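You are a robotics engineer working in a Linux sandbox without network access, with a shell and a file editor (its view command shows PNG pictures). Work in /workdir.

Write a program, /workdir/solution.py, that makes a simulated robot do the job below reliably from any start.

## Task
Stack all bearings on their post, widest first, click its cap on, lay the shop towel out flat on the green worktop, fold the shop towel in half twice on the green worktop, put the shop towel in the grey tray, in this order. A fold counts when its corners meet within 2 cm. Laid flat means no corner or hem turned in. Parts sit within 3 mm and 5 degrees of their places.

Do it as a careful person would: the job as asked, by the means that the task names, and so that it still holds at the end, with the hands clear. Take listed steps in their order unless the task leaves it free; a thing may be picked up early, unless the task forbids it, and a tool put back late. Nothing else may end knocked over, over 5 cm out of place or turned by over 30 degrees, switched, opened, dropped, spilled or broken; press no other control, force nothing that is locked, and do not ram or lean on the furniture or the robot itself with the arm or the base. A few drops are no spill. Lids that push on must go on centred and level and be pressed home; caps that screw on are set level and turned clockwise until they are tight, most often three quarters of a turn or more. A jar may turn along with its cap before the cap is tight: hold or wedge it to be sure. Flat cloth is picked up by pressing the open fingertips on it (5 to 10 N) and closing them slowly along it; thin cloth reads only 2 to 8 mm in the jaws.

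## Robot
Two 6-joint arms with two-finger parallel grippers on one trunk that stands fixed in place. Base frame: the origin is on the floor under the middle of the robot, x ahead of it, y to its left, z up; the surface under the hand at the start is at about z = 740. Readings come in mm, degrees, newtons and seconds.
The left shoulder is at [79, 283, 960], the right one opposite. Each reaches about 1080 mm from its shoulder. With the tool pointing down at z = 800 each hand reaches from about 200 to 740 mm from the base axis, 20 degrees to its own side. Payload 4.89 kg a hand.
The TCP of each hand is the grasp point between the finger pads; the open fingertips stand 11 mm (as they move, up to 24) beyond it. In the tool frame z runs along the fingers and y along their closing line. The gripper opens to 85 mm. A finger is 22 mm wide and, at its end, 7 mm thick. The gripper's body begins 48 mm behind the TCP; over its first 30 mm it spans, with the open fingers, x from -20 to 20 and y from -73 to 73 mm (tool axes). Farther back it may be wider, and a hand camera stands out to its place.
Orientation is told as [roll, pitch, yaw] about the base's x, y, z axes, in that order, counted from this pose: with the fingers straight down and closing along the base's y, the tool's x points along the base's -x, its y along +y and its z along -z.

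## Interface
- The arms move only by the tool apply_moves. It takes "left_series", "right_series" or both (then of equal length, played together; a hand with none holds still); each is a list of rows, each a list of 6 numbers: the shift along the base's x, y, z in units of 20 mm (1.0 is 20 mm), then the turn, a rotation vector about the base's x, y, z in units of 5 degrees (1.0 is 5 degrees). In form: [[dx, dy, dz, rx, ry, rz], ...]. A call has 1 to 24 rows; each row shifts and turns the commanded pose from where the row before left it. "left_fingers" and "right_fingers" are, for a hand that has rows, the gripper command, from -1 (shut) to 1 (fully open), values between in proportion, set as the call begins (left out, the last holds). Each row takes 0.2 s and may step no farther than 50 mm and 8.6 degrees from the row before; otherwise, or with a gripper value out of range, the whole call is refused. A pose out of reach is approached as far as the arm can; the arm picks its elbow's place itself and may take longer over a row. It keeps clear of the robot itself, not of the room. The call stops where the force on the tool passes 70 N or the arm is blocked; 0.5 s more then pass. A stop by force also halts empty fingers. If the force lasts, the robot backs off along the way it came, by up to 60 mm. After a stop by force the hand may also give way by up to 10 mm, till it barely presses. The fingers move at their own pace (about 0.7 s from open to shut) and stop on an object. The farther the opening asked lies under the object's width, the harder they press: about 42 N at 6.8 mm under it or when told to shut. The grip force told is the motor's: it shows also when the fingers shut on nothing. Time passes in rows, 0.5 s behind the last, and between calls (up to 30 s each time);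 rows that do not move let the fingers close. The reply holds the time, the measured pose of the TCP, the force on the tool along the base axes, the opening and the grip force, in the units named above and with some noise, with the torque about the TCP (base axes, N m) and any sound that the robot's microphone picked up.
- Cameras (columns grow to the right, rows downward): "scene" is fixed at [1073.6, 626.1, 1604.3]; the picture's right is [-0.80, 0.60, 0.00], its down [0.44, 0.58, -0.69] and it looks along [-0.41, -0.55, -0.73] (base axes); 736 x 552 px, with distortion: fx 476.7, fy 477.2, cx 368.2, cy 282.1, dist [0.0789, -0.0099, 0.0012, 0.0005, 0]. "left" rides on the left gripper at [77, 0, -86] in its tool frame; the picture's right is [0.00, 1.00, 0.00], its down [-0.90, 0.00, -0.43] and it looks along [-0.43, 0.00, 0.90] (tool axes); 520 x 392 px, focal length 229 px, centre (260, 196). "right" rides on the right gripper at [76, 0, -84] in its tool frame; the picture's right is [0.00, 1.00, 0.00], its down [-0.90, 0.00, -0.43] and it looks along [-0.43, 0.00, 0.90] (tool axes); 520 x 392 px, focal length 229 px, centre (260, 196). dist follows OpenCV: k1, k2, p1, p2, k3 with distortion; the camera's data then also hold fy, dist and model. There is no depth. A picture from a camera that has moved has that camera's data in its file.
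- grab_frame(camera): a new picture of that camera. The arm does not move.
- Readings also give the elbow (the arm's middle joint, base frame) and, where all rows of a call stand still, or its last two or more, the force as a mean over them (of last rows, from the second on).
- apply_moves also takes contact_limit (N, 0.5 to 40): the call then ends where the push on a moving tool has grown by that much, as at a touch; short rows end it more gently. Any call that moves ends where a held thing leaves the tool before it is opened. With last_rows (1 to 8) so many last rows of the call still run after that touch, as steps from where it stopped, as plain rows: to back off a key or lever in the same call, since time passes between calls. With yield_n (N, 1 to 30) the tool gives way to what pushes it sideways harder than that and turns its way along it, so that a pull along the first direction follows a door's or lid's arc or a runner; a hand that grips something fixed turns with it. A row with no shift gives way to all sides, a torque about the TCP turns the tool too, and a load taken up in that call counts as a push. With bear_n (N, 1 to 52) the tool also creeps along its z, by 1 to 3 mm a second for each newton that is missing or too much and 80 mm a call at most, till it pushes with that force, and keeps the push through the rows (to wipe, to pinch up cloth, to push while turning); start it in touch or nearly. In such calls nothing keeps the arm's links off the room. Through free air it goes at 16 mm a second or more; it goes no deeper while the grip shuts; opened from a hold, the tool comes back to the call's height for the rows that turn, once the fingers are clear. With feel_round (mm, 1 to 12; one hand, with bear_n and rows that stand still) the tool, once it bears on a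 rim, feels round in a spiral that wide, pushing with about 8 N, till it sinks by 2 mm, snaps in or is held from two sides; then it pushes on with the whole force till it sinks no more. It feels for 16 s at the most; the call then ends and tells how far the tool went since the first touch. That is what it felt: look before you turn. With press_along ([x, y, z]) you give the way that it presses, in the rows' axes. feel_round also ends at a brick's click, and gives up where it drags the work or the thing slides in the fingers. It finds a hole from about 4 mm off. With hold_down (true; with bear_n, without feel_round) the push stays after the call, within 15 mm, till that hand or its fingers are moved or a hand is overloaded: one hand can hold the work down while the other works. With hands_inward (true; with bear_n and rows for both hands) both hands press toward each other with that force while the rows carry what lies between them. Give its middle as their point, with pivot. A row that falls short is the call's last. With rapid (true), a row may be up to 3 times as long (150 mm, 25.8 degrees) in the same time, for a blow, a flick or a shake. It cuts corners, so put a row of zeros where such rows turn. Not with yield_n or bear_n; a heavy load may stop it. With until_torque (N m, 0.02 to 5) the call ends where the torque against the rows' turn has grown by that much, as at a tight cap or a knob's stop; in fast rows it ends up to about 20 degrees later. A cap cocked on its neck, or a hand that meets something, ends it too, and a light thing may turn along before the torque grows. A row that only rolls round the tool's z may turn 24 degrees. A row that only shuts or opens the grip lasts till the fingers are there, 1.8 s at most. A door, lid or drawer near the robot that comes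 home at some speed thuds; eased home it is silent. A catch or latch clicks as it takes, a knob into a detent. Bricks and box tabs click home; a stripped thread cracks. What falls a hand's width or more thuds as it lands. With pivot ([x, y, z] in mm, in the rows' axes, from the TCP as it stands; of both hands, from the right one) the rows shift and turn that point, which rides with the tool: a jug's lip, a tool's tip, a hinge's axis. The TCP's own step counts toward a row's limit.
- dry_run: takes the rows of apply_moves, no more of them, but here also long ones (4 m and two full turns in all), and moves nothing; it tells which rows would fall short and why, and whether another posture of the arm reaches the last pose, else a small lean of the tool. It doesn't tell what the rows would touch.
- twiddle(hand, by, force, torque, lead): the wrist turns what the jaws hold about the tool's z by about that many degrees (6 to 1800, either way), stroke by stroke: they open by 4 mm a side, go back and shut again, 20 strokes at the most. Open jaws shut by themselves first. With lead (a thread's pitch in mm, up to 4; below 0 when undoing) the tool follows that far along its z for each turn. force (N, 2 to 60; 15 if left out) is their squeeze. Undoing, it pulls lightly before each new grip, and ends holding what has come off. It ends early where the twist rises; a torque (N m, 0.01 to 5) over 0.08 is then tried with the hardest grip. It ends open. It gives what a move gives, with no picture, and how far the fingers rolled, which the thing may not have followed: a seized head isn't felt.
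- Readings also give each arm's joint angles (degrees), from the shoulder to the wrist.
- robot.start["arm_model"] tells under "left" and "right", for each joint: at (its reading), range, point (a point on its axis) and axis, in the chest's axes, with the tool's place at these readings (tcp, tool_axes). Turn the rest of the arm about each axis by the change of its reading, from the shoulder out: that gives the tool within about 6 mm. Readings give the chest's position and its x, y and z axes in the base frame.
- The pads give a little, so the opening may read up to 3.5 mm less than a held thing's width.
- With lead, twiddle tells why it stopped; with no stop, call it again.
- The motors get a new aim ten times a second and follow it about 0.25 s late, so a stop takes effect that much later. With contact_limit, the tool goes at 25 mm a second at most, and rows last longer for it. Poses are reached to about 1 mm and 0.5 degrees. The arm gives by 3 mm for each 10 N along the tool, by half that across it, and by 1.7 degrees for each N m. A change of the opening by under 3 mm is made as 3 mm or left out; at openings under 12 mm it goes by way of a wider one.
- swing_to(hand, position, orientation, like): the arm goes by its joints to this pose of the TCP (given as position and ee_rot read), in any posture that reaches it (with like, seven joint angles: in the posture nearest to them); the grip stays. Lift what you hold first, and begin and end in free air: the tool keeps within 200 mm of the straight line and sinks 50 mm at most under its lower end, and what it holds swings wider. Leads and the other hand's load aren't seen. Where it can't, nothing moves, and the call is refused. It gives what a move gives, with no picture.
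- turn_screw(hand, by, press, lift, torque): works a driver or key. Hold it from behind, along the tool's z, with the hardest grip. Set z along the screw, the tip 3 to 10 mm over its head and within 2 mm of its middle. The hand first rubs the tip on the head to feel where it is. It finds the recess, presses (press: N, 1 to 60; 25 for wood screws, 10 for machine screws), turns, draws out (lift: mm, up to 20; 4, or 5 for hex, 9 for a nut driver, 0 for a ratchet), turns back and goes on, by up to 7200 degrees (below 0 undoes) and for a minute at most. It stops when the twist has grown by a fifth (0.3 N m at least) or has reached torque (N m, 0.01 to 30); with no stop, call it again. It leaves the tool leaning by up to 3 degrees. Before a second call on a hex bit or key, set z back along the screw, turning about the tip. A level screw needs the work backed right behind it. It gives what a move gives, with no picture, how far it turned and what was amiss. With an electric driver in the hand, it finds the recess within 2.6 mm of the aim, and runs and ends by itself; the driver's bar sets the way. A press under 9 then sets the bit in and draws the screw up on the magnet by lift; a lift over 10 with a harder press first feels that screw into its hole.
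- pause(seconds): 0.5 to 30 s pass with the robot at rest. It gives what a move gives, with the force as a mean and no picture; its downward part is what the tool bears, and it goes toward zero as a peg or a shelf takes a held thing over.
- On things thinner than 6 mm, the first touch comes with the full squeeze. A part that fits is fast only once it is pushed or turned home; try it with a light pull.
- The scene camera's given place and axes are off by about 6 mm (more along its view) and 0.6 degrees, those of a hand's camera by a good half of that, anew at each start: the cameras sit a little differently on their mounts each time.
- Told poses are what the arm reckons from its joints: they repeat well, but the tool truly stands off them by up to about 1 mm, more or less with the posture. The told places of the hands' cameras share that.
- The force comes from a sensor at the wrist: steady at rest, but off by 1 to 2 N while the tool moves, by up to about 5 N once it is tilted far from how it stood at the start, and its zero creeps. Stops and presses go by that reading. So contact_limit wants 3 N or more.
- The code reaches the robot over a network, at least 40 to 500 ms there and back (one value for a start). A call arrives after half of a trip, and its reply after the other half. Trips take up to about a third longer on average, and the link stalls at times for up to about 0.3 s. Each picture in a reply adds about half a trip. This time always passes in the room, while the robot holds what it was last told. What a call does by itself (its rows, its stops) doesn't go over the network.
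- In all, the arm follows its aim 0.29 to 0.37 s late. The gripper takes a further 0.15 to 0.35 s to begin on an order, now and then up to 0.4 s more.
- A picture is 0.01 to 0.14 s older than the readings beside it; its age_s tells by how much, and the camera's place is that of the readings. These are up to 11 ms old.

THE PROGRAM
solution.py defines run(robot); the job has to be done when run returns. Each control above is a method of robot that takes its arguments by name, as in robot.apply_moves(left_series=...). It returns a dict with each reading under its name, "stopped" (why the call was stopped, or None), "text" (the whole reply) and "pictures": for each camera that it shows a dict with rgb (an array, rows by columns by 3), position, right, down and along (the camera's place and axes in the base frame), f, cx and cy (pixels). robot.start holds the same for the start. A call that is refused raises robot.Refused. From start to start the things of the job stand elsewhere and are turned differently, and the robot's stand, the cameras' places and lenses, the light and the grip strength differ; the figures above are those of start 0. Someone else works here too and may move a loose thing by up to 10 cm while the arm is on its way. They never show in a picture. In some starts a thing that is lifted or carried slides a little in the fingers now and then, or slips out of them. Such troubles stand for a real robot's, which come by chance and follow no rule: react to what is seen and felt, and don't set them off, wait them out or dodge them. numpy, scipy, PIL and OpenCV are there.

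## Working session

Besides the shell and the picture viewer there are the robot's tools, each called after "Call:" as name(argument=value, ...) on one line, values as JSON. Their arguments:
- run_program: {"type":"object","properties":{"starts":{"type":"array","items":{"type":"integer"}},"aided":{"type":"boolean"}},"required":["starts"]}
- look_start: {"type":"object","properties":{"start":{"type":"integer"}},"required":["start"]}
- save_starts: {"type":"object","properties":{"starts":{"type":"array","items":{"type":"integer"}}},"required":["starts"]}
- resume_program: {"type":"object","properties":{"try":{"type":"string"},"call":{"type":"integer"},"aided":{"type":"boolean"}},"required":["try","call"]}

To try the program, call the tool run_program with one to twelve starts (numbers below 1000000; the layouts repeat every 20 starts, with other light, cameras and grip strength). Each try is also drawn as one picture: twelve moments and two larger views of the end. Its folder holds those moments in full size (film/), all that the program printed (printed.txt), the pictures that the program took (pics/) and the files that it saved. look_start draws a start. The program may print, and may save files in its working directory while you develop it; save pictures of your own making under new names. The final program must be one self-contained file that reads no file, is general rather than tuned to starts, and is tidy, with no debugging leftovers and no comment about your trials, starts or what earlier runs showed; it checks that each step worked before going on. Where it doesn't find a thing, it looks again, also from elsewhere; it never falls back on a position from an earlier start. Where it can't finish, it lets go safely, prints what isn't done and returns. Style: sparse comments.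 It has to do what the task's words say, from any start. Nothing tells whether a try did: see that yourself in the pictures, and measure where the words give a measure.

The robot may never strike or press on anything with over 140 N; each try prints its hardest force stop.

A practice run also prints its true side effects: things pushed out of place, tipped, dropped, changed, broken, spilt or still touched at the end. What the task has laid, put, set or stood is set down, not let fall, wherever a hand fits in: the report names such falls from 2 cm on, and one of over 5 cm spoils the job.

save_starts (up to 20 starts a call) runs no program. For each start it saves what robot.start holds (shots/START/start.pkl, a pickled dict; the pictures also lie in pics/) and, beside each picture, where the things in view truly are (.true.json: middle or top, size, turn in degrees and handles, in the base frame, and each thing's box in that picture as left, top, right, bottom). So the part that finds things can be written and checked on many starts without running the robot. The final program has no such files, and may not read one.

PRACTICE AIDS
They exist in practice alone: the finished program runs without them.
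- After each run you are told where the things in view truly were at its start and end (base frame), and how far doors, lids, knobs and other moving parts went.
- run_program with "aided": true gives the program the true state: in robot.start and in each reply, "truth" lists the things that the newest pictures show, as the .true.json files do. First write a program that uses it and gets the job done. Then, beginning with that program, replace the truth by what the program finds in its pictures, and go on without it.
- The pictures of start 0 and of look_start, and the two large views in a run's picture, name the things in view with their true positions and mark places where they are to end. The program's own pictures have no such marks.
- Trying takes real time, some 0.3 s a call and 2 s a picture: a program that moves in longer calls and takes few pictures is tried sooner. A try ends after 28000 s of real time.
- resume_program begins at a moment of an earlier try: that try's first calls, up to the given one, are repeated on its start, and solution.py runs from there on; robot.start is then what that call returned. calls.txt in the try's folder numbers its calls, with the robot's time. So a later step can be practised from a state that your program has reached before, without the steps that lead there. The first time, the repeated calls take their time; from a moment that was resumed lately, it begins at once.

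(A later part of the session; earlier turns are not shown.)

```bash
cd /workdir && cat src/p7_flat.py src/p8_fold.py dev/m52.py dev/dbg.py dev/build.sh
```

```text
def is_open(cloth):
    return cloth.cover > 0.9 and min(cloth.sides) > 0.92 * TOWEL and max(cloth.sides) < 1.05 * TOWEL


def is_flat(cloth):
    return (is_open(cloth) and cloth.cover > 0.95 and min(cloth.sides) > 0.955 * TOWEL
            and all(corner.blunt < 11.5 for corner in cloth.frame))


class Spreader(ClothHands):
    """Lays the towel out flat: takes it by two points, stretches it in the air and draws it out, till it is."""

    def __init__(self, rig, bench):
        super().__init__(rig, bench)
        self.chance = np.random.default_rng(1)
        self.placed, self.released = [], []
        self.doubt = 0.05

    def holds(self, cloth):
        """Places to take the towel by: its corners, as far as they are known, and points of its outline."""
        corners = [hold_at(c.tip, c.inward, kind=c.kind, worth=min(c.quality, 0.7) / 0.7)
                   for c in cloth.corners if c.quality > 0.36]
        if is_open(cloth):
            sure = [any(norm(hold.point - c.tip) < 20 for hold in corners) for c in cloth.frame]
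            return [hold_at(c.end, c.inward, kind=k % 2, worth=max(0.0, 0.7 - c.blunt / 35) + 0.3 * sure[k])
                    for k, c in enumerate(cloth.frame)], []
        for place, kind in self.placed:
            near = cloth.edge[np.linalg.norm(cloth.edge - place, axis=1) < 45]
            if len(near) and all(norm(c.point - place) > 60 for c in corners):
                point = min(near[::3], key=lambda p: cloth.around(p)[1])
                corners.append(hold_at(point, cloth.around(point)[0], 22, 50, kind=kind, worth=0.6))
        others = []
        for point in cloth.edge[::20]:
            inward, share = cloth.around(point)
            if share < 0.53 and all(norm(c.point - point) > 70 for c in corners):
                others.append(hold_at(point, inward, 22, 54, worth=0.5 - share))
        return corners, others

    def pairs(self, cloth):
        """Holds for the left and the right hand, and whether they turn the towel over; the most promising first."""
        corners, others = self.holds(cloth)
        rated, luck = [], 0.5 if is_open(cloth) else self.chance.normal(0, self.doubt)
        for a, b in itertools.combinations(corners + others, 2):
            chord, hem = b.xy - a.xy, a.kind is not None and b.kind is not None
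            if norm(chord) < 150 or hem and (a.kind == b.kind or norm(chord) > TOWEL + 10):
                continue
            rating = a.worth + b.worth + min(norm(chord), 330) / 400
            rating -= 1.2 * (sum(any(norm(hold.xy - place) < 60 for place in self.released) for hold in (a, b)) == 2)
            if a.kind is not None:
                rating += 2.0 if hem else 0.8 * min(abs(unit(chord) @ perp(unit(cloth.centre - a.xy))), 0.55) / 0.55
            for left, right in ((a, b), (b, a)):
                across = unit(left.xy - right.xy)
                flips = (cloth.centre - left.xy) @ perp(across) < 0
                if across[1] > -0.35:
                    bonus = 0.25 * across[1] + flips * (0.7 * hem + luck) + self.chance.normal(0, 0.05)
                    rated.append((rating + bonus, {"left": left, "right": right}, flips))
        return [entry[1:] for entry in sorted(rated, key=lambda r: -r[0])]

    @staticmethod
    def turns(holds, flips):
        """How far each wrist turns between taking the towel and laying it out."""
        chord = holds["left"].xy - holds["right"].xy
        slants = {hand: wrap(heading(hold.inward) - heading(chord) + 90) for hand, hold in holds.items()}
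        return {hand: wrap(90 - heading(chord)) - 2 * angle * (flips and abs(angle) < 70) for hand, angle in slants.items()}

    def abreast(self, centre, z, span, angle, yaws):
        """Poses of the hands at the ends of a chord that points from the right hand to the left."""
        poses = {}
        for hand, yaw in yaws.items():
            xy = centre + SIDE[hand] * span / 2 * direction(angle)
            middle = self.rig.neutral_yaw(hand, xy)
            poses[hand] = pose(xy, z, np.clip(yaw, middle - 168, middle + 168))
        return poses

    def lifting(self, poses, turns):
        """The way from a pinch up to where the towel hangs free, across the place for it."""
        chord = (poses["left"] - poses["right"])[:2]
        start, angle, span = (poses["left"] + poses["right"])[:2] / 2, heading(chord), norm(chord)
        aloft, slack = self.spot - (150, 0), max(min(span, 300), 0.8 * span)
        path = [self.abreast(start + t * (aloft - start), TOUCH + 14 + min(1.0, 0.25 + t) * (TOWEL + 6),
                             span + t * (slack - span), angle + t * wrap(90 - angle),
                             {hand: poses[hand][5] + t * turns[hand] for hand in HANDS}) for t in np.r_[0, eased(10)]]
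        return {hand: [p[hand] for p in path] for hand in HANDS}

    def laying(self, span, yaws):
        """The way that draws the hanging towel out, away from the robot; it is shallow where the hem lands."""
        end = self.spot + (TOWEL / 2 - 24, 0)
        path = [self.abreast(end - ((1 - t) * (TOWEL + 60), 0),
                             TOUCH + np.interp(t, (0, 0.03, 0.27, 0.98), (TOWEL + 20, TOWEL + 2, TOWEL - 52, 14)),
                             min(span, np.interp(t, (0.45, 0.8), (span, TOWEL + 10))), 90, yaws) for t in np.r_[0, eased(22)]]
        return {hand: [p[hand] for p in path] for hand in yaws}

    def choose(self, cloth):
        """Holds, poses and wrist turns for spreading; one hand alone if the towel is folded or too far for the other."""
        folded = cloth.cover < 0.62 and cloth.fill > 0.87 and self.chance.random() < 0.8
        for holds, flips in [] if folded else self.pairs(cloth)[:16]:
            turns = self.turns(holds, flips)

            def sequel(poses):
                up = self.lifting(poses, turns)
                down = self.laying(350, {hand: poses[hand][5] + turns[hand] for hand in HANDS})
                return {hand: [up[hand][5], up[hand][-1], down[hand][0], down[hand][-1]] for hand in HANDS}

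            poses = self.arrange(holds, turns, sequel)
            if poses:
                dbg("spread", [(h.xy.round(), h.kind, round(float(h.worth), 2)) for h in holds.values()], np.round(list(turns.values())), flips)
                return holds, poses, turns
        top_layer = [hold_at(c.end, c.inward, 75, 64, 3) for c in cloth.frame]
        by_outline = sorted(itertools.chain(*self.holds(cloth)), key=lambda hold: -hold.worth)[:8]
        for hold, hand in itertools.product(top_layer + by_outline if folded else by_outline + top_layer, HANDS[::-1]):
            poses = self.arrange({hand: hold})
            if poses:
                dbg("spread alone", hand, hold.xy.round(), folded)
                return {hand: hold}, poses, {hand: -poses[hand][5]}
        raise Unfinished("the towel is out of reach")

    def stretch(self):
        """Draws the hands apart till the cloth is taut."""
        ends = {hand: self.rig.pose(hand) for hand in HANDS}
        chord = (ends["left"] - ends["right"])[:2]
        extra = (1.4 * TOWEL - norm(chord)) / 2 * unit(chord)
        self.rig.move({hand: shifted(p, *(SIDE[hand] * extra)) for hand, p in ends.items()}, step=6, contact_limit=3.5)

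    def spread(self, cloth):
        rig = self.rig
        holds, poses, turns = self.choose(cloth)
        self.placed, self.released = [], []
        self.doubt = min(self.doubt + 0.12, 0.9)
        if not self.hover(poses, {hand: hold.width for hand, hold in holds.items()}):
            return
        self.pinch(holds, poses, 3)
        if any(map(self.has_cloth, holds)):
            if len(holds) == 2:
                rig.follow(self.lifting(poses, turns))
            else:
                self.glide({hand: shifted(p, dz=TOWEL + 20) for hand, p in poses.items()}, 10)
        if len(holds) == 2 and all(map(self.has_cloth, holds)):
            self.stretch()
        holding = [hand for hand in holds if self.has_cloth(hand)]
        span = norm((rig.pose("left") - rig.pose("right"))[:2]) - 8 if len(holding) == 2 else 0.0
        dbg("   taut", span, holding)
        if len(holding) == 1:
            self.go({hand: PARK[hand] for hand in HANDS if hand not in holding}, None)
        if holding:
            path = self.laying(span, {hand: poses[hand][5] + turns[hand] for hand in holding})
            self.glide({hand: way[0] for hand, way in path.items()}, 7)
            rig.follow({hand: way[:1] * 2 + way for hand, way in path.items()})
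            self.released = [rig.pose(hand)[:2] for hand in holding]
            known = [hand for hand in holding if holds[hand].kind is not None and self.has_cloth(hand)]
            self.placed = [(rig.pose(hand)[:2] + (12, 12 * SIDE[hand]), holds[hand].kind) for hand in known if len(known) == 1]
        self.let_go(holds)

    def in_place(self, cloth):
        room = self.bench.clearance(self.spot + 1.96 * (cloth.edge - cloth.box.centre) / 2).min()
        return (self.bench.clearance(cloth.edge).min() > min(room - 6, 0) and abs(heading(cloth.box.axes[0])) < 6
                and abs(cloth.box.centre[0] - self.spot[0]) < 25 and abs(cloth.box.centre[1] - self.spot[1]) < 30)

    def flatten(self, tries):
        """Gives the towel as it lies flat, with the corners by which it was drawn out on its far side."""
        for _ in range(tries):
            cloth = self.survey()
            rough = [c for c in cloth.frame if c.blunt > 11.5 or any(norm(c.tip - place) < 70 for place in self.released)]
            if rough and is_open(cloth) and max(c.blunt for c in rough) < 60:
                self.go(PARK)
                for corner in rough:
                    self.smooth(corner)
                cloth = self.survey()
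            if is_flat(cloth) and self.released and not self.in_place(cloth):
                self.slide(cloth, self.spot, -heading(cloth.box.axes[0]), 1)
                cloth = self.survey()
            if is_flat(cloth) and self.released and self.in_place(cloth):
                return cloth
            self.spread(cloth)
        raise Unfinished("the towel does not lie flat")


# The height of a fold's way, and how far it has come, as shares of its length.
ARC = ((0, 0.1, 0.3, 0.4, 0.55, 1), (0, 0.09, 0.26, 0.28, 0.22, 0))
# How much of a corner is taken into the fingers, for one layer and for two.
BITE = {1: 31.0, 2: 36.0}
# From the middle of the folded towel to where it is held for carrying.
LEASH = 58.0


def has_size(cloth, length, width):
    """Whether the towel lies as a clean rectangle of about this size."""
    sides = np.sort(cloth.box.sides)
    return abs(sides[1] - length) < 30 and abs(sides[0] - width) < 30 and cloth.fill > 0.86


class Folder(ClothHands):
    """Folds the towel away from the robot, turns it, folds it toward the robot and draws it into the tray."""

    open_side = "left"

    @staticmethod
    def ends(cloth):
        """The near corners and the far corners, by hand."""
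        return [dict(zip(HANDS, (cloth.frame[left], cloth.frame[right]))) for left, right in ((1, 0), (2, 3))]

    @staticmethod
    def arc(start, end, shares):
        """Poses on the way of a fold: up and over, then low and flat, so that the top layer comes down taut."""
        a, b = tips(start), tips(end)
        way = []
        for s in shares:
            point = a + s * (b - a) + norm(b - a) * np.interp(s, *ARC) * UP
            way.append(by_tips(point, point[2], np.interp(s, (0.05, 0.8), (start[5], end[5])),
                               roll=np.interp(s, (0.5, 0.97), (start[3], end[3]))))
        return way

    def plan(self, movers, targets, layers):
        """How the hands can carry two corners onto the other two, or None."""
        bite = BITE[layers]
        holds = {hand: hold_at(c.tip, c.inward, bite / 2 - 2, bite + 4, layers) for hand, c in movers.items()}
        turns = {hand: wrap(heading(-targets[hand].inward) - heading(movers[hand].inward)) for hand in HANDS}
        plan = Item(movers=movers, targets=dict(targets), holds=holds, turns=turns, z=TOP + layers * LAYER,
                    flap=0.7 * bite + 8.5, span=norm(movers["left"].tip - movers["right"].tip) - 1.4 * bite + 5)

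        def outline(hand, p, tilt):
            return [shifted(p, dz=HOVER), p, *self.way(plan, hand, p, tilt, (0.35, 0.8, 1.0))]

        def options(hand):
            stances = sorted(self.stances(hand, holds[hand], turns[hand]), key=lambda p: -SIDE[hand] * axes(p)[1, 0])
            for tilt, p in itertools.product((20, 10, 0), stances):
                landing = self.way(plan, hand, p, tilt, np.linspace(0.6, 1, 9))
                if min(self.bench.gap(q, 14) for q in (*landing, backed(landing[-1], 35))) > 3:
                    if self.rig.reaches({hand: outline(hand, p, tilt)}, alone=True):
                        yield p, tilt

        for choice in itertools.product(*(itertools.islice(options(hand), 2) for hand in HANDS)):
            if self.rig.reaches({hand: outline(hand, *option) for hand, option in zip(HANDS, choice)}):
                plan.poses, plan.tilts = (dict(zip(HANDS, column)) for column in zip(*choice))
                dbg("fold", layers, "near" if movers["left"].inward[0] > 0 else "far", [(round(p[5]), tilt) for p, tilt in choice])
                return plan
        dbg("fold", layers, None)
        return None

    def way(self, plan, hand, start, tilt, shares):
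        yaw, target = start[5] + plan.turns[hand], plan.targets[hand]
        inset = (norm(plan.targets["left"].tip - plan.targets["right"].tip) - plan.span) / 2
        end = by_tips(target.tip + (plan.flap, inset) @ target.hems, plan.z + 20, yaw, roll=tilt * (direction(yaw + 90) @ target.inward))
        return self.arc(start, end, shares)

    def corners_seen(self, corners, z):
        views = {hand: self.rig.look(hand) for hand in HANDS}
        dbg_views("corners", views.values(), mount=self.rig.mount, corners=corners, z=z)
        seen = {hand: corner_seen(views[hand], corners[hand], z) for hand in HANDS}
        dbg_corners(self.rig, "seen")
        dbg("   seen", *[(corners[h].tip, seen[h] and seen[h].shift, round(corners[h].blunt), tips(self.rig.pose(h)), self.rig.opening(h)) for h in HANDS], self.rig.force("left"))
        return seen

    def fold(self, plan):
        """True if the corners were taken and carried over."""
        rig = self.rig
        if not self.hover(plan.poses, {hand: hold.width for hand, hold in plan.holds.items()}):
            return False
        seen = self.corners_seen(plan.movers, plan.z)
        if not all(corner and norm(corner.tip - plan.movers[hand].tip) < 14 for hand, corner in seen.items()):
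            return False
        held = self.sweep_up(plan.holds, {h: shifted(p, *(seen[h].tip - plan.movers[h].tip)) for h, p in plan.poses.items()})
        dbg_views("pinched", [rig.look(hand) for hand in HANDS], mount=rig.mount)
        dbg_corners(rig, "pinched")
        dbg("   tips", *[tips(rig.pose(h)) for h in HANDS], *[rig.opening(h) for h in HANDS], rig.force("left"))
        if not held:
            self.let_go(HANDS, 50)
            return False
        starts = {hand: rig.pose(hand) for hand in HANDS}
        plan.span = norm(tips(starts["left"]) - tips(starts["right"])) + 3
        rig.follow({hand: self.way(plan, hand, starts[hand], plan.tilts[hand], 0.8 * eased(18)) for hand in HANDS})
        drifts = {h: c.shift[0] for h, c in self.corners_seen(plan.targets, plan.z).items() if c and abs(c.shift[0]) < 35}
        for hand, corner in plan.targets.items():
            drift = drifts.get(hand, next(iter(drifts.values()), 8.0))
            plan.targets[hand] = Item(**{**vars(corner), "tip": corner.tip + drift * corner.hems[0]})
        rig.follow({hand: self.way(plan, hand, starts[hand], plan.tilts[hand], 0.8 + 0.2 * eased(7)) for hand in HANDS})
        dbg_views("landed", [rig.look(hand) for hand in HANDS], mount=rig.mount, targets=plan.targets, z=plan.z)
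        dbg_corners(rig, "landed")
        dbg("   landed", *[(plan.targets[h].tip, tips(rig.pose(h)), rig.opening(h)) for h in HANDS], rig.force("left"))
        rig.grip(dict.fromkeys(HANDS, 14))
        away = {hand: backed(rig.pose(hand), 35) for hand in HANDS}
        rig.move(away, step=12)
        rig.move({hand: pose(p, TOUCH + HOVER, p[5]) for hand, p in away.items()}, WIDE_OPEN)
        return True

    def halve(self, cloth, layers):
        """Folds once; gives the towel as it then lies, or None if it did not come out right."""
        rig, width = self.rig, TOWEL / layers
        for _ in range(3):
            if layers == 2:
                goal = self.bench.place_for(self.spot[0], SQUARE * (TOWEL / 2, TOWEL / 4))
                angle = 90 * (cloth.box.sides[1] > cloth.box.sides[0]) - heading(cloth.box.axes[0])
                if abs(angle) > 8 or norm(cloth.box.centre - goal) > 25:
                    self.slide(cloth, goal, angle, layers)
                    cloth = self.survey(layers, goal)
                    dbg_gaps("slid")
            if not has_size(cloth, TOWEL, width):
                return None
            self.go(PARK)
            near, far = self.ends(cloth)
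            plan = abs(cloth.box.sides[0] - TOWEL) < 30 and (layers == 1 and self.plan(near, far, layers) or self.plan(far, near, layers))
            if plan and self.fold(plan):
                away = bool(plan.movers["left"].inward[0] > 0)
                if layers == 1:
                    self.open_side = "left" if away else "right"
                place = cloth.box.centre + (TOWEL / 4 if away else -TOWEL / 4, 0)
                cloth = self.survey(2 * layers, place, [rig.look(hand) for hand in HANDS])
                dbg_gaps(f"fold{layers}")
                if not has_size(cloth, width, TOWEL / 2):
                    return None
                ends = self.ends(cloth)[away]
                dbg("   ends", *[(plan.targets[h].tip, c.tip, cloth.top_corner(c), round(c.blunt)) for h, c in ends.items()])
                self.go(PARK)
                for hand, corner in ends.items():
                    if layers == 1 or hand == self.open_side:
                        self.smooth(corner, 2 * layers)
                self.go({hand: pose(c.tip + (60, 0), TOUCH + HOVER, -45 * SIDE[hand], 10) for hand, c in ends.items() if layers == 1 or hand == self.open_side}, None)
                rig.grip(WIDE_OPEN)
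                cloth = self.survey(2 * layers, place, [rig.look(hand) for hand in (HANDS if layers == 1 else [self.open_side])])
                dbg_gaps(f"smoothed{layers}")
                dbg("   ends", *[(plan.targets[h].tip, c.tip, cloth.top_corner(c), round(c.blunt)) for h, c in self.ends(cloth)[away].items()])
                return cloth if has_size(cloth, width, TOWEL / 2) else None
            cloth = self.survey(layers, cloth.box.centre)
        return None

    def way_in(self, middle):
        """The direction in which to enter the tray from a place, and where to line up for it."""
        tray = self.bench.tray
        square = TOWEL / 4 * SQUARE @ tray.axes
        ways = [(way, tray.centre - 280 * way) for way in (*tray.axes, *-tray.axes)]
        return max(ways, key=lambda w: min(self.bench.clearance(w[1] + square).min(), 0) - 0.5 * norm(w[1] - middle))

    def drawing(self, start, outward):
        """Legs of the hand's way from a pinch at the towel's fold: swing round, line up, over the rim, and down."""
        tray, first = self.bench.tray, heading(outward)
        middle = start[:2] - LEASH * outward
        way, line_up = self.way_in(middle)
        if outside(tray, start) < 0:
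            way = max((*tray.axes, *-tray.axes), key=lambda w: w @ outward)
        last = first + wrap(heading(way) - first)

        def at(centre, angle, lift):
            return pose(centre + LEASH * direction(angle), TOUCH + lift, start[5] + angle - first)

        entry = [at(tray.centre - 100 * way, last, 66), at(tray.centre - 8 * way, last, 22)]
        if outside(tray, start) < 0:
            return [at(middle, first, 55), at(tray.centre - 40 * way, last, 55), entry[1]]
        bearing = last + wrap(heading(line_up - middle + 60 * way) - last)
        swung = bearing + np.clip(last - bearing, -20, 20)
        swing = [at(middle + 0.25 * t * (line_up - middle), first + t * (swung - first), 14 + 16 * min(1, 3 * t)) for t in eased(20)]
        return [swing, at(line_up, last, 60), *entry]

    def draw_in(self, cloth, outward):
        """Takes the folded towel by the middle of its last fold and draws it into the tray; gives that fold's new direction."""
        rig, bench = self.rig, self.bench
        outward = max((*cloth.box.axes, *-cloth.box.axes), key=lambda way: way @ outward)
        edge = cloth.box.centre + outward * np.percentile((cloth.edge - cloth.box.centre) @ outward, 88)
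        holds = {"right": hold_at(edge, -outward, 18, 48, 4)}
        legs = self.drawing(pose(holds["right"].xy, 0), outward)
        poses = self.arrange(holds, {"right": legs[-1][5]},
                             lambda p: {"right": [np.atleast_2d(leg)[-1] for leg in self.drawing(p["right"], outward)]})
        dbg("draw", edge, outward, poses and poses["right"], legs[-1])
        watch = pose((bench.tray.centre[0], bench.tray.centre[1] + 560), 1120, -90, -25)
        if not poses or not self.go({"left": watch, "right": shifted(poses["right"], dz=HOVER)}, {"right": 48}):
            return outward
        if self.sweep_up(holds, poses):
            dbg_corners(rig, "pinched")
            dbg_gaps("pinched")
            legs, yaw = self.drawing(rig.pose("right"), outward), rig.pose("right")[5]
            for _ in range(8):
                if not legs or not self.has_cloth("right"):
                    break
                leg = legs.pop(0)
                rig.follow({"right": leg}) if np.ndim(leg) == 2 else self.glide({"right": leg}, 10)
                views = [rig.look(hand) for hand in HANDS]
                dbg_views("draw", views, mount=rig.mount)
                dbg_gaps("leg")
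                if bench.find_tray(views):
                    legs = self.drawing(rig.pose("right"), turned(outward, rig.pose("right")[5] - yaw))
            outward = turned(outward, rig.pose("right")[5] - yaw)
        self.let_go(["right"], 30)
        return outward

    def stow(self, cloth):
        """Puts the folded towel in the tray; True if it then lies there, still folded."""
        rig, bench, outward = self.rig, self.bench, np.array([1.0, 0.0])
        for _ in range(2):
            self.go({"right": pose(bench.tray.centre + (40, 0), 1060, pitch=15)}, {"right": 85})
            bench.find_tray([rig.look("right")])
            outward = self.draw_in(cloth, outward)
            place = rig.pose("right")[:2] - LEASH * outward
            self.go({"right": pose(place + (40, 0), TOUCH + HOVER, pitch=15)}, {"right": 85})
            cloth = self.survey(4, place, [rig.look("right")])
            dbg_gaps("tray")
            if not has_size(cloth, TOWEL / 2, TOWEL / 2):
                return False
            dbg("   in tray", outside(bench.tray, cloth.edge).max())
            if outside(bench.tray, cloth.edge).max() < 0:
                return True
        return False
RIGID = [(555,-615),(588,-467),(523,-551)]
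def run(robot):
    import traceback
    dbg(time.time()); dbg_truth(robot.start)
    rig = Rig(robot)
    t = TRUTH.get('grey tray', {}); t = np.array(t.get('top', t.get('centre', [0, 0]))[:2])
    try:
        bench = find_bench(rig)
        if any(norm(t - r) < 6 for r in RIGID):
            job = StackJob(rig, bench)
            for part in BEARINGS: job.stack(part)
            job.cap(); job.rise()
            dbg('STACKED', rig.state['clock'], time.time())
            bench = find_bench(rig)
            Spreader(rig, bench).survey()
        else:
            spreader, folder = Spreader(rig, bench), Folder(rig, bench)
            cloth = spreader.flatten(6); dbg('FLAT', rig.state['clock'], time.time())
            r = folder.halve(cloth, 1); dbg('HALF', bool(r))
            r = r and folder.halve(r, 2); dbg('QUARTER', bool(r))
            r = r and folder.stow(r); dbg('STOWED', r)
    except Exception as e:
        dbg('UNFINISHED', traceback.format_exc())
    dbg('END', rig.state['clock'], time.time())
import builtins, pickle, time
import numpy as _np
_np.set_printoptions(precision=1, suppress=True, linewidth=220)
TRUTH = {}
def dbg(*a):
    with open("log.txt", "a") as f: builtins.print(*[round(float(x), 2) if isinstance(x, (float, _np.floating)) else x for x in a], file=f)
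def dbg_if(c, *a):
    if c: dbg(*a)
def dbg_truth(r):
    t = r.get('truth') or []
    if isinstance(t, dict): t = t['things']
    for x in t: TRUTH[x['name']] = x
def dbg_towel(tag=''):
    t = TRUTH.get('shop towel')
    if t: dbg('   TRUE', tag, [[int(v) for v in c] for c in t['own_corners']], t['lies_open'], t['top_z'])
def dbg_move(rig, rows, fingers, options):
    s = rig.state
    dbg('      mv', s['clock'], len(next(iter(rows.values()))), {k[0]: round(float(v)) for k, v in (fingers or {}).items()} or '', {k: v for k, v in options.items() if k != 'rapid'} or '',
        *[f"|{h[0]} {rig.pose(h)} F{rig.force(h)} o{s[h+'_opening']}/{s[h+'_finger_force']:.0f}" for h in rows], (s['stopped'] or '')[:110], *[f'{k}={v}' for k, v in s.items() if 'sound' in k or 'heard' in k])
_COUNT = {}
def dbg_save(tag, obj):
    _COUNT[tag] = _COUNT.get(tag, -1) + 1
    with open(f'{tag}_{_COUNT[tag]:02d}.pkl', 'wb') as f: pickle.dump((obj, dict(TRUTH)), f)
def dbg_views(tag, views, **extra):
    dbg_save(tag, dict(views=[(v.picture, v.tool, v.opening) for v in views], **extra))
def dbg_image(tag, rgb):
    import cv2
    _COUNT['i' + tag] = _COUNT.get('i' + tag, -1) + 1
    cv2.imwrite(f"{tag}_{_COUNT['i'+tag]:02d}.jpg", _np.clip(rgb, 0, 255).astype('uint8')[..., ::-1])
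def draw_cloth(c, marks=(), truth=None):
    import cv2
    v = _np.clip(c.plan.rgb, 0, 255).astype('uint8').copy()
    P = lambda p: tuple(int(round(x)) for x in c.plan.cell(p[:2])[::-1])
    if c.found:
        cv2.polylines(v, [_np.array([P(p) for p in c.edge])], True, (255, 255, 255), 1)
        for k in c.corners:
            cv2.putText(v, f'{k.quality:.2f}/{k.kind}', P(k.tip + (-6, -30)), 0, 0.7, (255, 255, 0) if k.quality > 0.45 else (0, 0, 0), 2)
        cv2.putText(v, f'{c.cover:.2f} {c.box.sides[0]:.0f}x{c.box.sides[1]:.0f}', (5, v.shape[0] - 10), 0, 0.8, (255, 255, 0), 2)
    t = truth or TRUTH.get('shop towel')
    if t:
        for i, p in enumerate(t['own_corners']): cv2.circle(v, P(p), 7, (0, 255, 255) if i % 2 else (255, 0, 255), 2)
    for p in marks: cv2.circle(v, P(p), 6, (0, 0, 255), -1)
    return v
def dbg_cloth(c, marks=()):
    dbg_image('cloth', draw_cloth(c, marks))
def dbg_peek(rig, tag):
    if 'truth' in rig.robot.start:
        dbg_truth(rig.robot.grab_frame(camera='scene')); dbg_towel(tag)
def dbg_corners(rig, tag):
    if 'truth' in rig.robot.start:
        for cam in ('right', 'left', 'scene'):
            r = rig.robot.grab_frame(camera=cam); dbg_truth(r)
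            t = r.get('truth') or []
            if any(x['name'] == 'shop towel' for x in (t['things'] if isinstance(t, dict) else t)): break
        dbg_towel(tag)
        return _np.array(TRUTH['shop towel']['own_corners'])[:, :2]
def dbg_gaps(tag):
    t = TRUTH.get('shop towel')
    if t:
        C = _np.array(t["own_corners"])
        dbg('GAPS', tag, _np.sort([_np.linalg.norm(C[i] - C[j]) for i in range(4) for j in range(i)]).round(), t['lies_open'])
def dbg_fit(tag, f, *a):
    t = TRUTH.get(f.part.name if f.part.name != 'cap' else 'keeper cap')
    c = (f.top + f.foot) / 2
    dbg('   FIT', tag, f.part.name[:5], 'n%02d' % _COUNT.get('look', -1), c, 'tilt', round(slant(f.normal)), 'score', getattr(f, 'score', 0.0), *(('err', c - t['centre'], 'ttilt', t.get('tilt')) if t else ()), *a)
#!/bin/bash
# usage: build.sh main.py  (debug build)
cd /workdir; cat dev/dbg.py src/p[0-8]*.py ${1:-src/p9_main.py} > solution.py; python3 -c "import ast;ast.parse(open('solution.py').read())"; date
```

```bash
cd /workdir && cat src/p3_parts.py; cat src/p9_main.py
```

```text
# Each seal's look is given in logarithms: red over green, green over blue, brightness.
BEARINGS = [Item(name=name + "-sealed bearing", width=width, bore=bore, height=height, seal=seal)
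            for name, width, bore, height, seal in (
                ("white", 55, 30, 13, (0.01, 0.02, 5.6)), ("black", 52, 25, 15, (0.04, 0.05, 4.6)),
                ("blue", 47, 20, 14, (-0.18, -0.3, 5.0)), ("red", 40, 17, 12, (0.58, 0.08, 4.95)),
                ("green", 35, 15, 11, (-0.22, 0.2, 4.8)), ("orange", 32, 12, 10, (0.33, 0.36, 5.25)),
                ("brown", 26, 10, 8, (0.15, 0.1, 4.95)))]
CAP = Item(name="cap", width=24, height=18)
POST = Item(width=80, foot=14, tip=96, outline=((40, 0), (28, 42), (20, 65), (16, 102)))
BOARD = Item(sides=np.array([320.0, 210.0]), height=9)
TRAY = Item(sides=np.array([271.0, 271.0]), height=34, floor=4)
DECK = TOP + BOARD.height
RIM = TOP + TRAY.height


def spokes(normals, count=32):
    """Unit vectors all round each normal."""
    u = np.cross(np.where(abs(normals[:, 1:2]) < 0.9, (0, 1, 0), (1, 0, 0)), normals)
    u /= np.linalg.norm(u, axis=1, keepdims=True)
    angles = np.linspace(0, 2 * np.pi, count, endpoint=False)[:, None]
    return u[:, None] * np.cos(angles) + np.cross(normals, u)[:, None] * np.sin(angles)


def leaning(slopes):
    normals = np.c_[slopes, np.ones(len(slopes))]
    return normals / np.linalg.norm(normals, axis=1, keepdims=True)


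def face_support(views, part, guesses):
    """How well a bearing's four circles and its seal show, for guesses of the middle and slope of its face."""
    radii = (part.bore + (part.width - part.bore) * np.array([0, 0.28, 0.715, 1])) / 2 + (0.7, 0, 0, -0.5)
    round_about = spokes(leaning(guesses[:, 3:]))
    out = np.tile(round_about, (1, 4, 1))
    points = guesses[:, None, :3] + np.repeat(radii, 32)[:, None] * out
    seal = guesses[:, None, :3] + radii[1:3].mean() * round_about
    tones = np.hstack([view.sample(seal, view.tones()) for view in views])
    looks = np.dstack([-np.diff(tones), tones.mean(-1)])
    likeness = np.clip(0.5 - np.linalg.norm((looks - part.seal) * (1, 1, 0.3), axis=-1), 0, 0.42)
    return support([edge_strength(view, points, out) for view in views]) + 0.8 * support([likeness])


def fit_face(views, part, top, spread, normal=UP, rounds=12):
    """The middle and the normal of a bearing's upper face near a guess, and how clearly it shows."""
    shift, rise, tilt = spread
    start, spread = np.r_[top, normal[:2] / normal[2]], np.array([shift, shift, rise, tilt, tilt])
    best, score = climb(lambda guesses: face_support(views, part, guesses)
                        - 0.002 * np.square((guesses - start) / spread).sum(1), start, spread, rounds)
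    normal = leaning(best[None, 3:])[0]
    return Item(part=part, top=best[:3], foot=best[:3] - part.height * normal, normal=normal, score=score)


def round_spots(views, low, high, count):
    """Places that circular edges run round, the clearest first."""
    offsets = np.arange(-27, 28)[:, None] + 1j * np.arange(-27, 28)
    kernel = np.exp(-2j * np.angle(offsets)) * ((abs(offsets) > 3) & (abs(offsets) < 27)) / (abs(offsets) + 3)
    heat = 0
    for view in views:
        plan = Plan([view], low, high, DECK + 11)
        tones = np.log(cv2.GaussianBlur(plan.rgb, (0, 0), 0.7) + 30)
        edges = ((np.gradient(tones, axis=0) + 1j * np.gradient(tones, axis=1)) ** 2).sum(-1)
        edges *= morph(plan.seen, cv2.MORPH_ERODE, 7) / np.sqrt(abs(edges) + 0.002)
        heat = np.maximum(heat, ndimage.gaussian_filter(fftconvolve(edges, kernel, "same").real, 1.0))
    peaks = np.argwhere((heat == ndimage.maximum_filter(heat, 31)) & (heat > 2.0))
    return plan.place(sorted(peaks, key=lambda cell: -heat[tuple(cell)])[:count])


COMPASS = np.array([direction(angle) for angle in range(0, 360, 15)])


def cap_patch(view, near, within):
    """The cap's yellow patch in a view: where it lies, and how far it extends each way in pixels; or None."""
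    tones = np.log(cv2.GaussianBlur(view.rgb.astype(np.float32), (0, 0), 0.6) + 15)
    yellow, red = tones[..., 1] - tones[..., 2], tones[..., 0] - tones[..., 1]
    labels, count = ndimage.label(morph((yellow > 0.4) & (red > -0.05) & (red < 0.13 + 0.3 * yellow), cv2.MORPH_OPEN, 3))
    for label in 1 + np.argsort(-np.bincount(labels.ravel(), minlength=count + 1)[1:])[:8]:
        patch = labels == label
        place = view.on_plane(np.argwhere(patch).mean(0)[::-1], near[2])
        area = patch.sum() * (norm(place - view.origin) / view.focal[0]) ** 2
        about = morph(patch, cv2.MORPH_DILATE, 7)
        if norm(place - near) < within and 230 < area < 1100 and view.free[patch].all():
            blue = np.exp(-yellow)
            level = (np.median(blue[patch]) + np.median(blue[morph(about, cv2.MORPH_DILATE, 5) & ~about])) / 2
            fine = cv2.resize((level - blue) * about - 0.1 * ~about, None, fx=3, fy=3)
            pixels = (np.argwhere(largest(fine > 0))[:, ::-1] - 1) / 3
            return Item(place=place, extents=(pixels @ COMPASS.T).max(0) + 0.1)
    return None


def fit_cap(views, near, within, axes_to_try=(UP,), upright=False):
    """The cap's middle and axis from its outlines, or None; if it is known to be upright, so is its height."""
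    seen = [(view, patch) for view in views if (patch := cap_patch(view, near, within))]
    if not seen:
        return None
    rims = np.array([(12, 7.8), (10.8, 9), (12, -7.8), (10.8, -9)])

    def misfit(guess):
        axis = unit(guess[3:])
        points = (guess[:3] + rims[:, :1, None] * spokes(axis[None]) + rims[:, 1:, None] * axis).reshape(-1, 3)
        off = [(view.project(points) @ COMPASS.T).max(0) - patch.extents for view, patch in seen]
        known = np.r_[guess[2] - near[2], 10 * axis[:2]] * ((20, 20, 20) if upright else (0.25, 0, 0))
        return np.r_[np.concatenate(off) / 0.4, norm(guess[3:]) - 1, known]

    fits = [least_squares(misfit, np.r_[seen[0][1].place, unit(axis + (0.05, 0.03, 0.02))], loss="soft_l1", max_nfev=40)
            for axis in axes_to_try]
    best = min(fits, key=lambda fit: fit.cost)
    return cap_at(best.x[:3], unit(best.x[3:]) * np.copysign(1, best.x[5]), best.cost / len(best.fun))


def cap_at(centre, normal, misfit=0.0):
    half = CAP.height / 2 * normal
    return Item(part=CAP, centre=centre, normal=normal, top=centre + half, foot=centre - half, misfit=misfit)


def held_cap(view, top):
    """The upright cap between the fingers, from the rim of its top near a guess; or None."""
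    out = spokes(UP[None], 48)

    def score(guesses):
        rim = np.c_[guesses, np.full(len(guesses), top[2] - 1.2)][:, None] + CAP.width / 2 * out
        step = view.sample(rim - 0.7 * out, view.tones()) - view.sample(rim + 0.7 * out, view.tones())
        return support([np.clip(step[..., 1] - step[..., 2], 0, 0.3)])

    best, clarity = climb(score, top[:2], (2.5, 2.5), 8)
    dbg("   cap held", best - top[:2], clarity)
    return cap_at(np.r_[best, top[2] - CAP.height / 2], UP) if clarity > 0.12 else None


def closed_end_first(views, cap):
    """The cap with its normal pointing out of the closed end, as told by the end that is seen best."""
    view, way = max(itertools.product(views, (1, -1)), key=lambda c: c[1] * unit(c[0].origin - cap.centre) @ cap.normal)
    end = cap.centre + way * CAP.height / 2 * cap.normal
    light = view.sample(end + np.array([1.5, 3.0, 6.5, 8.0])[:, None, None] * spokes(cap.normal[None]), view.tones())
    light = light[..., :2].mean(-1)
    contrast = np.nanmean(abs(light[:2] - np.nanmedian(light[2:])))
    dbg("   end contrast", contrast, way, way * unit(view.origin - cap.centre) @ cap.normal)
    return cap_at(cap.centre, cap.normal * (-way if contrast > 0.09 else way), cap.misfit)


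def fit_post(views, place, spread=1.5):
    """Where the post's blue foot stands near a guess of the middle of its top, and how clearly its rim shows."""
    out = spokes(UP[None], 64)

    def score(guesses):
        rim = np.c_[guesses, np.full(len(guesses), place[2] - 0.5)][:, None] + POST.width / 2 * out
        steps = []
        for view in views:
            points = rim - (POST.foot - 1) * UP * (((view.origin - rim) * out).sum(-1, keepdims=True) > 0)
            half = 1.0 * norm(place - view.origin) / view.focal[0]
            step = view.sample(points + half * out, view.tones()) - view.sample(points - half * out, view.tones())
            steps.append(np.clip(step[..., 0] - step[..., 2], 0, None))
        return support(steps)

    best, clarity = climb(score, place[:2], (spread, spread), 8)
    return np.r_[best, place[2]], clarity


def blue_disc(plan):
    """The middle of the patch that looks most like the post's foot."""
    red, yellow, _ = chroma(plan.rgb)
    blue = (red + yellow < -0.015) & (yellow < 0.01) & plan.seen
    reach = int(62 / plan.scale)
    radius = plan.scale * np.hypot(*np.ogrid[-reach:reach + 1, -reach:reach + 1])
    kernel = 1.0 * ((radius > 24) & (radius < POST.width / 2)) - 0.5 * ((radius > 44) & (radius < 62))
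    heat = fftconvolve(blue * 1.0, kernel, "same")
    return plan.place(np.unravel_index(heat.argmax(), heat.shape))


def box_support(views, box, guesses, reach=6):
    """How well a box stands out from the green for guesses [x, y, yaw]; where the towel adjoins, it does not count."""
    along = np.linspace(-0.45, 0.45, 20)[:, None]
    normals = np.repeat([(1, 0), (0, 1), (-1, 0), (0, -1)], 20, 0)
    outline = (normals / 2 + np.tile(along, (4, 1)) * normals[:, ::-1]) * box.sides
    turn = np.exp(1j * np.radians(guesses[:, 2:]))
    points, out = (guesses[:, :2] @ (1, 1j))[:, None] + turn * (outline @ (1, 1j)), turn * (normals @ (1, 1j))
    points = np.dstack([points.real, points.imag, np.full(points.shape, TOP)])
    out = np.dstack([out.real, out.imag, 0 * out.real])
    steps = []
    for view in views:
        edge = points + box.height * UP * (((view.origin - points) * out).sum(-1, keepdims=True) < 0)
        beyond, within = (view.sample(edge + way * reach * out, view.tones()) for way in (1, -1))
        step = np.clip((beyond - within) @ (-1.0, 1.2, -0.2), -0.1, 0.24)
        red = [tones[..., 0] - tones[..., 1] > 0.25 for tones in (beyond, within)]
        steps.append(np.where(red[0], np.nan, step * ~red[1]))
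    return support(steps)


def fit_box(views, box, guesses):
    """The place of a box of known size, near the best of the guesses."""
    best = guesses[box_support(views, box, guesses, 16).argmax()]
    for reach in (12, 5, 2):
        best = climb(lambda boxes: box_support(views, box, boxes, reach), best, (reach, reach, reach / 3), 6)[0]
    first = direction(best[2])
    return Item(centre=best[:2], axes=np.array([first, perp(first)]), sides=box.sides, yaw=best[2],
                score=box_support(views, box, best[None])[0])


def outside(box, xy):
    """How far places lie outside a rectangle; below zero within it."""
    beyond = abs((np.asarray(xy)[..., :2] - box.centre) @ box.axes.T) - box.sides / 2
    return np.linalg.norm(np.maximum(beyond, 0), axis=-1) + np.minimum(beyond.max(-1), 0)


def overview(rig, shift=0.0):
    """Views of the whole worktop from both hands."""
    views = []
    for left, right, pitch in (((500, 330), (500, -130), 18), ((720, 170), (720, -330), -6), ((480, 60), (500, -560), 18)):
        stands = {"left": pose(left, 1100, 0, pitch), "right": pose(right, 1100, 0, pitch)}
        rig.travel({hand: shifted(p, -abs(shift), shift, -abs(shift)) for hand, p in stands.items()}, WIDE_OPEN)
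        for hand in HANDS:
            rig.calibrate(hand)
            views.append(rig.look(hand))
    dbg_views("overview", views, mount=rig.mount)
    return views


class Bench:
    """Where the worktop and the fixed things on it are, from an overview."""

    def __init__(self, views):
        area = (120, -1000), (1150, 700), TOP, 2.0
        self.plan = plan = Plan(views, *area)
        bare = largest(morph(np.any([greens(Plan([view], *area).rgb) for view in views], 0), cv2.MORPH_OPEN, 5))
        if bare.sum() < 4e4:
            raise Unfinished("the green worktop is not in sight")
        cells = np.argwhere(bare)
        rows, columns = bare[bare.sum(1) > 100], bare[:, bare.sum(0) > 100]
        near = plan.place((np.percentile(columns.argmax(0), 25), np.percentile(rows.argmax(1), 25)))
        far = plan.place((cells[:, 0].max(), rows.shape[1] - np.percentile(rows[:, ::-1].argmax(1), 25)))
        self.front = near[0]
        self.worktop = Item(centre=(near + far) / 2, axes=np.eye(2), sides=far - near)
        self.places = plan.place(np.moveaxis(np.indices(bare.shape), 0, -1))
        covered = ~bare & morph(plan.seen, cv2.MORPH_ERODE, 7) & (outside(self.worktop, self.places) < -6)
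        red, yellow, _ = chroma(plan.rgb, 2)
        warmth = red + yellow - np.median((red + yellow)[bare])
        towel = morph((red > 0.1) & (yellow < 0.5 * red), cv2.MORPH_OPEN, 3)
        towel = morph(largest(morph(towel, cv2.MORPH_CLOSE, 11)), cv2.MORPH_DILATE, 25)
        self.board = fit_box(views, BOARD, self.guesses(covered & ~towel & (warmth > 0.085) & (yellow > 0.05)))
        self.tray = fit_box(views, TRAY, self.guesses(covered & (abs(warmth - 0.03) < 0.05)))
        other = covered & ~towel & (outside(self.board, self.places) > 45) & (outside(self.tray, self.places) > 15)
        self.room = 2.0 * ndimage.distance_transform_edt(~morph(other, cv2.MORPH_OPEN, 9))
        self.post = None
        self.find_post(views)

    def guesses(self, mask):
        mask = ndimage.binary_fill_holes(largest(morph(mask, cv2.MORPH_OPEN, 5)))
        if mask.sum() < 4000:
            raise Unfinished("the board or the tray is not in sight")
        steps = range(-120, 121, 20)
        return np.r_[rectangle(self.places[mask]).centre, 0] + list(itertools.product(steps, steps, range(0, 180, 9)))

    def floor(self, xy):
        return DECK if outside(self.board, xy) < 0 else TOP + TRAY.floor * (outside(self.tray, xy) < 0)

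    def find_tray(self, views):
        """Notes the tray's new place and gives True, if the views show that it was moved."""
        known = np.r_[self.tray.centre, self.tray.yaw]
        steps = range(-112, 113, 16)
        near, far = (fit_box(views, TRAY, known + np.array(list(offsets)))
                     for offsets in ([(0, 0, 0)], itertools.product(steps, steps, range(-42, 43, 7))))
        found = max(near, far, key=lambda fit: fit.score)
        moved = found.score > max(0.12, box_support(views, TRAY, known[None])[0] + 0.05)
        dbg("   tray", known, box_support(views, TRAY, known[None])[0] * 100, near.centre, near.score * 100, far.centre, far.score * 100, moved)
        if moved:
            self.tray = found
        return moved

    def find_post(self, views):
        """Notes the middle of the top of the post's foot, if the views show it."""
        guess = blue_disc(Plan(views, self.board.centre - 270, self.board.centre + 270, DECK + POST.foot, 1.5))
        post, clarity = fit_post(views, np.r_[guess, self.floor(guess) + POST.foot], 3.0)
        dbg("   post", post, clarity)
        if clarity > 0.12:
            self.post = post
        elif self.post is None:
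            raise Unfinished("the post is not in sight")
        return clarity > 0.12

    def gap(self, p, opening, loose=(), post=True):
        """How far a hand at this pose keeps off the things on the worktop; loose ones are (place, radius, top)."""
        pads = [(x, way * (opening / 2 + 3.5), tip_reach(opening) - back, 4)
                for way in (1, -1) for x in (-7, 0, 7) for back in (4, 16, 30)]
        shape = np.vstack([pads, HAND_BALLS[1:]])
        middles = p[:3] + shape[:, :3] @ axes(p).T
        xy = middles[:, :2]
        if post:
            loose = [*loose, *((self.post, radius, self.post[2] + top) for radius, top in POST.outline)]
        things = [(outside(self.board, xy), DECK), (abs(outside(self.tray, xy) + 3) - 3, RIM),
                  (self.plan.values(self.room, xy) + 0.5, TOP + 60),
                  *((np.linalg.norm(xy - place[:2], axis=1) - radius, top) for place, radius, top in loose)]
        return min((np.hypot(np.maximum(aside, 0), np.maximum(middles[:, 2] - top, 0)) - shape[:, 3]).min()
                   for aside, top in things)

    def clear(self, p, opening):
        return self.gap(p, opening) > 0.5

    def clearance(self, xy):
        """How far places on the worktop lie from the things on it and from its edge."""
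        return np.min([outside(self.board, xy), outside(self.tray, xy), -outside(self.worktop, xy),
                       self.plan.values(self.room, xy)], 0)

    def place_for(self, x, outline):
        """A place for an outline between board and tray, as far toward the robot's middle as a margin allows."""
        edges = np.vstack([np.linspace(a, b, 20) for a, b in zip(outline, np.roll(outline, 1, 0))])
        places = [np.array([x, y]) for y in np.arange(self.tray.centre[1] + 170, self.board.centre[1] - 140)]
        return max(places, key=lambda place: min(self.clearance(place + edges).min(), 40) - 0.02 * abs(place[1]))


def find_bench(rig):
    """Looks the worktop over, from other places if need be."""
    for shift in (0, 50):
        try:
            return Bench(overview(rig, shift))
        except Unfinished:
            continue
    return Bench(overview(rig, -70))


def stack_and_cap(rig):
    job = StackJob(rig, find_bench(rig))
    for part in BEARINGS:
        job.stack(part)
    job.cap()
    job.rise()


def put_towel_away(rig):
    """Lays the towel out, folds it twice and stows it; begins anew if a step does not come out right."""
    bench = find_bench(rig)
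    spreader, folder = Spreader(rig, bench), Folder(rig, bench)
    for _ in range(6):
        half = folder.halve(spreader.flatten(14), 1)
        quarter = half and folder.halve(half[0], 2)
        if quarter and folder.stow(*quarter):
            return
        spreader.spread(spreader.survey())
    raise Unfinished("the towel is not folded in the tray")


def run(robot):
    rig = Rig(robot)
    try:
        stack_and_cap(rig)
        put_towel_away(rig)
    except (Unfinished, robot.Refused) as reason:
        print("Not done:", reason)
```

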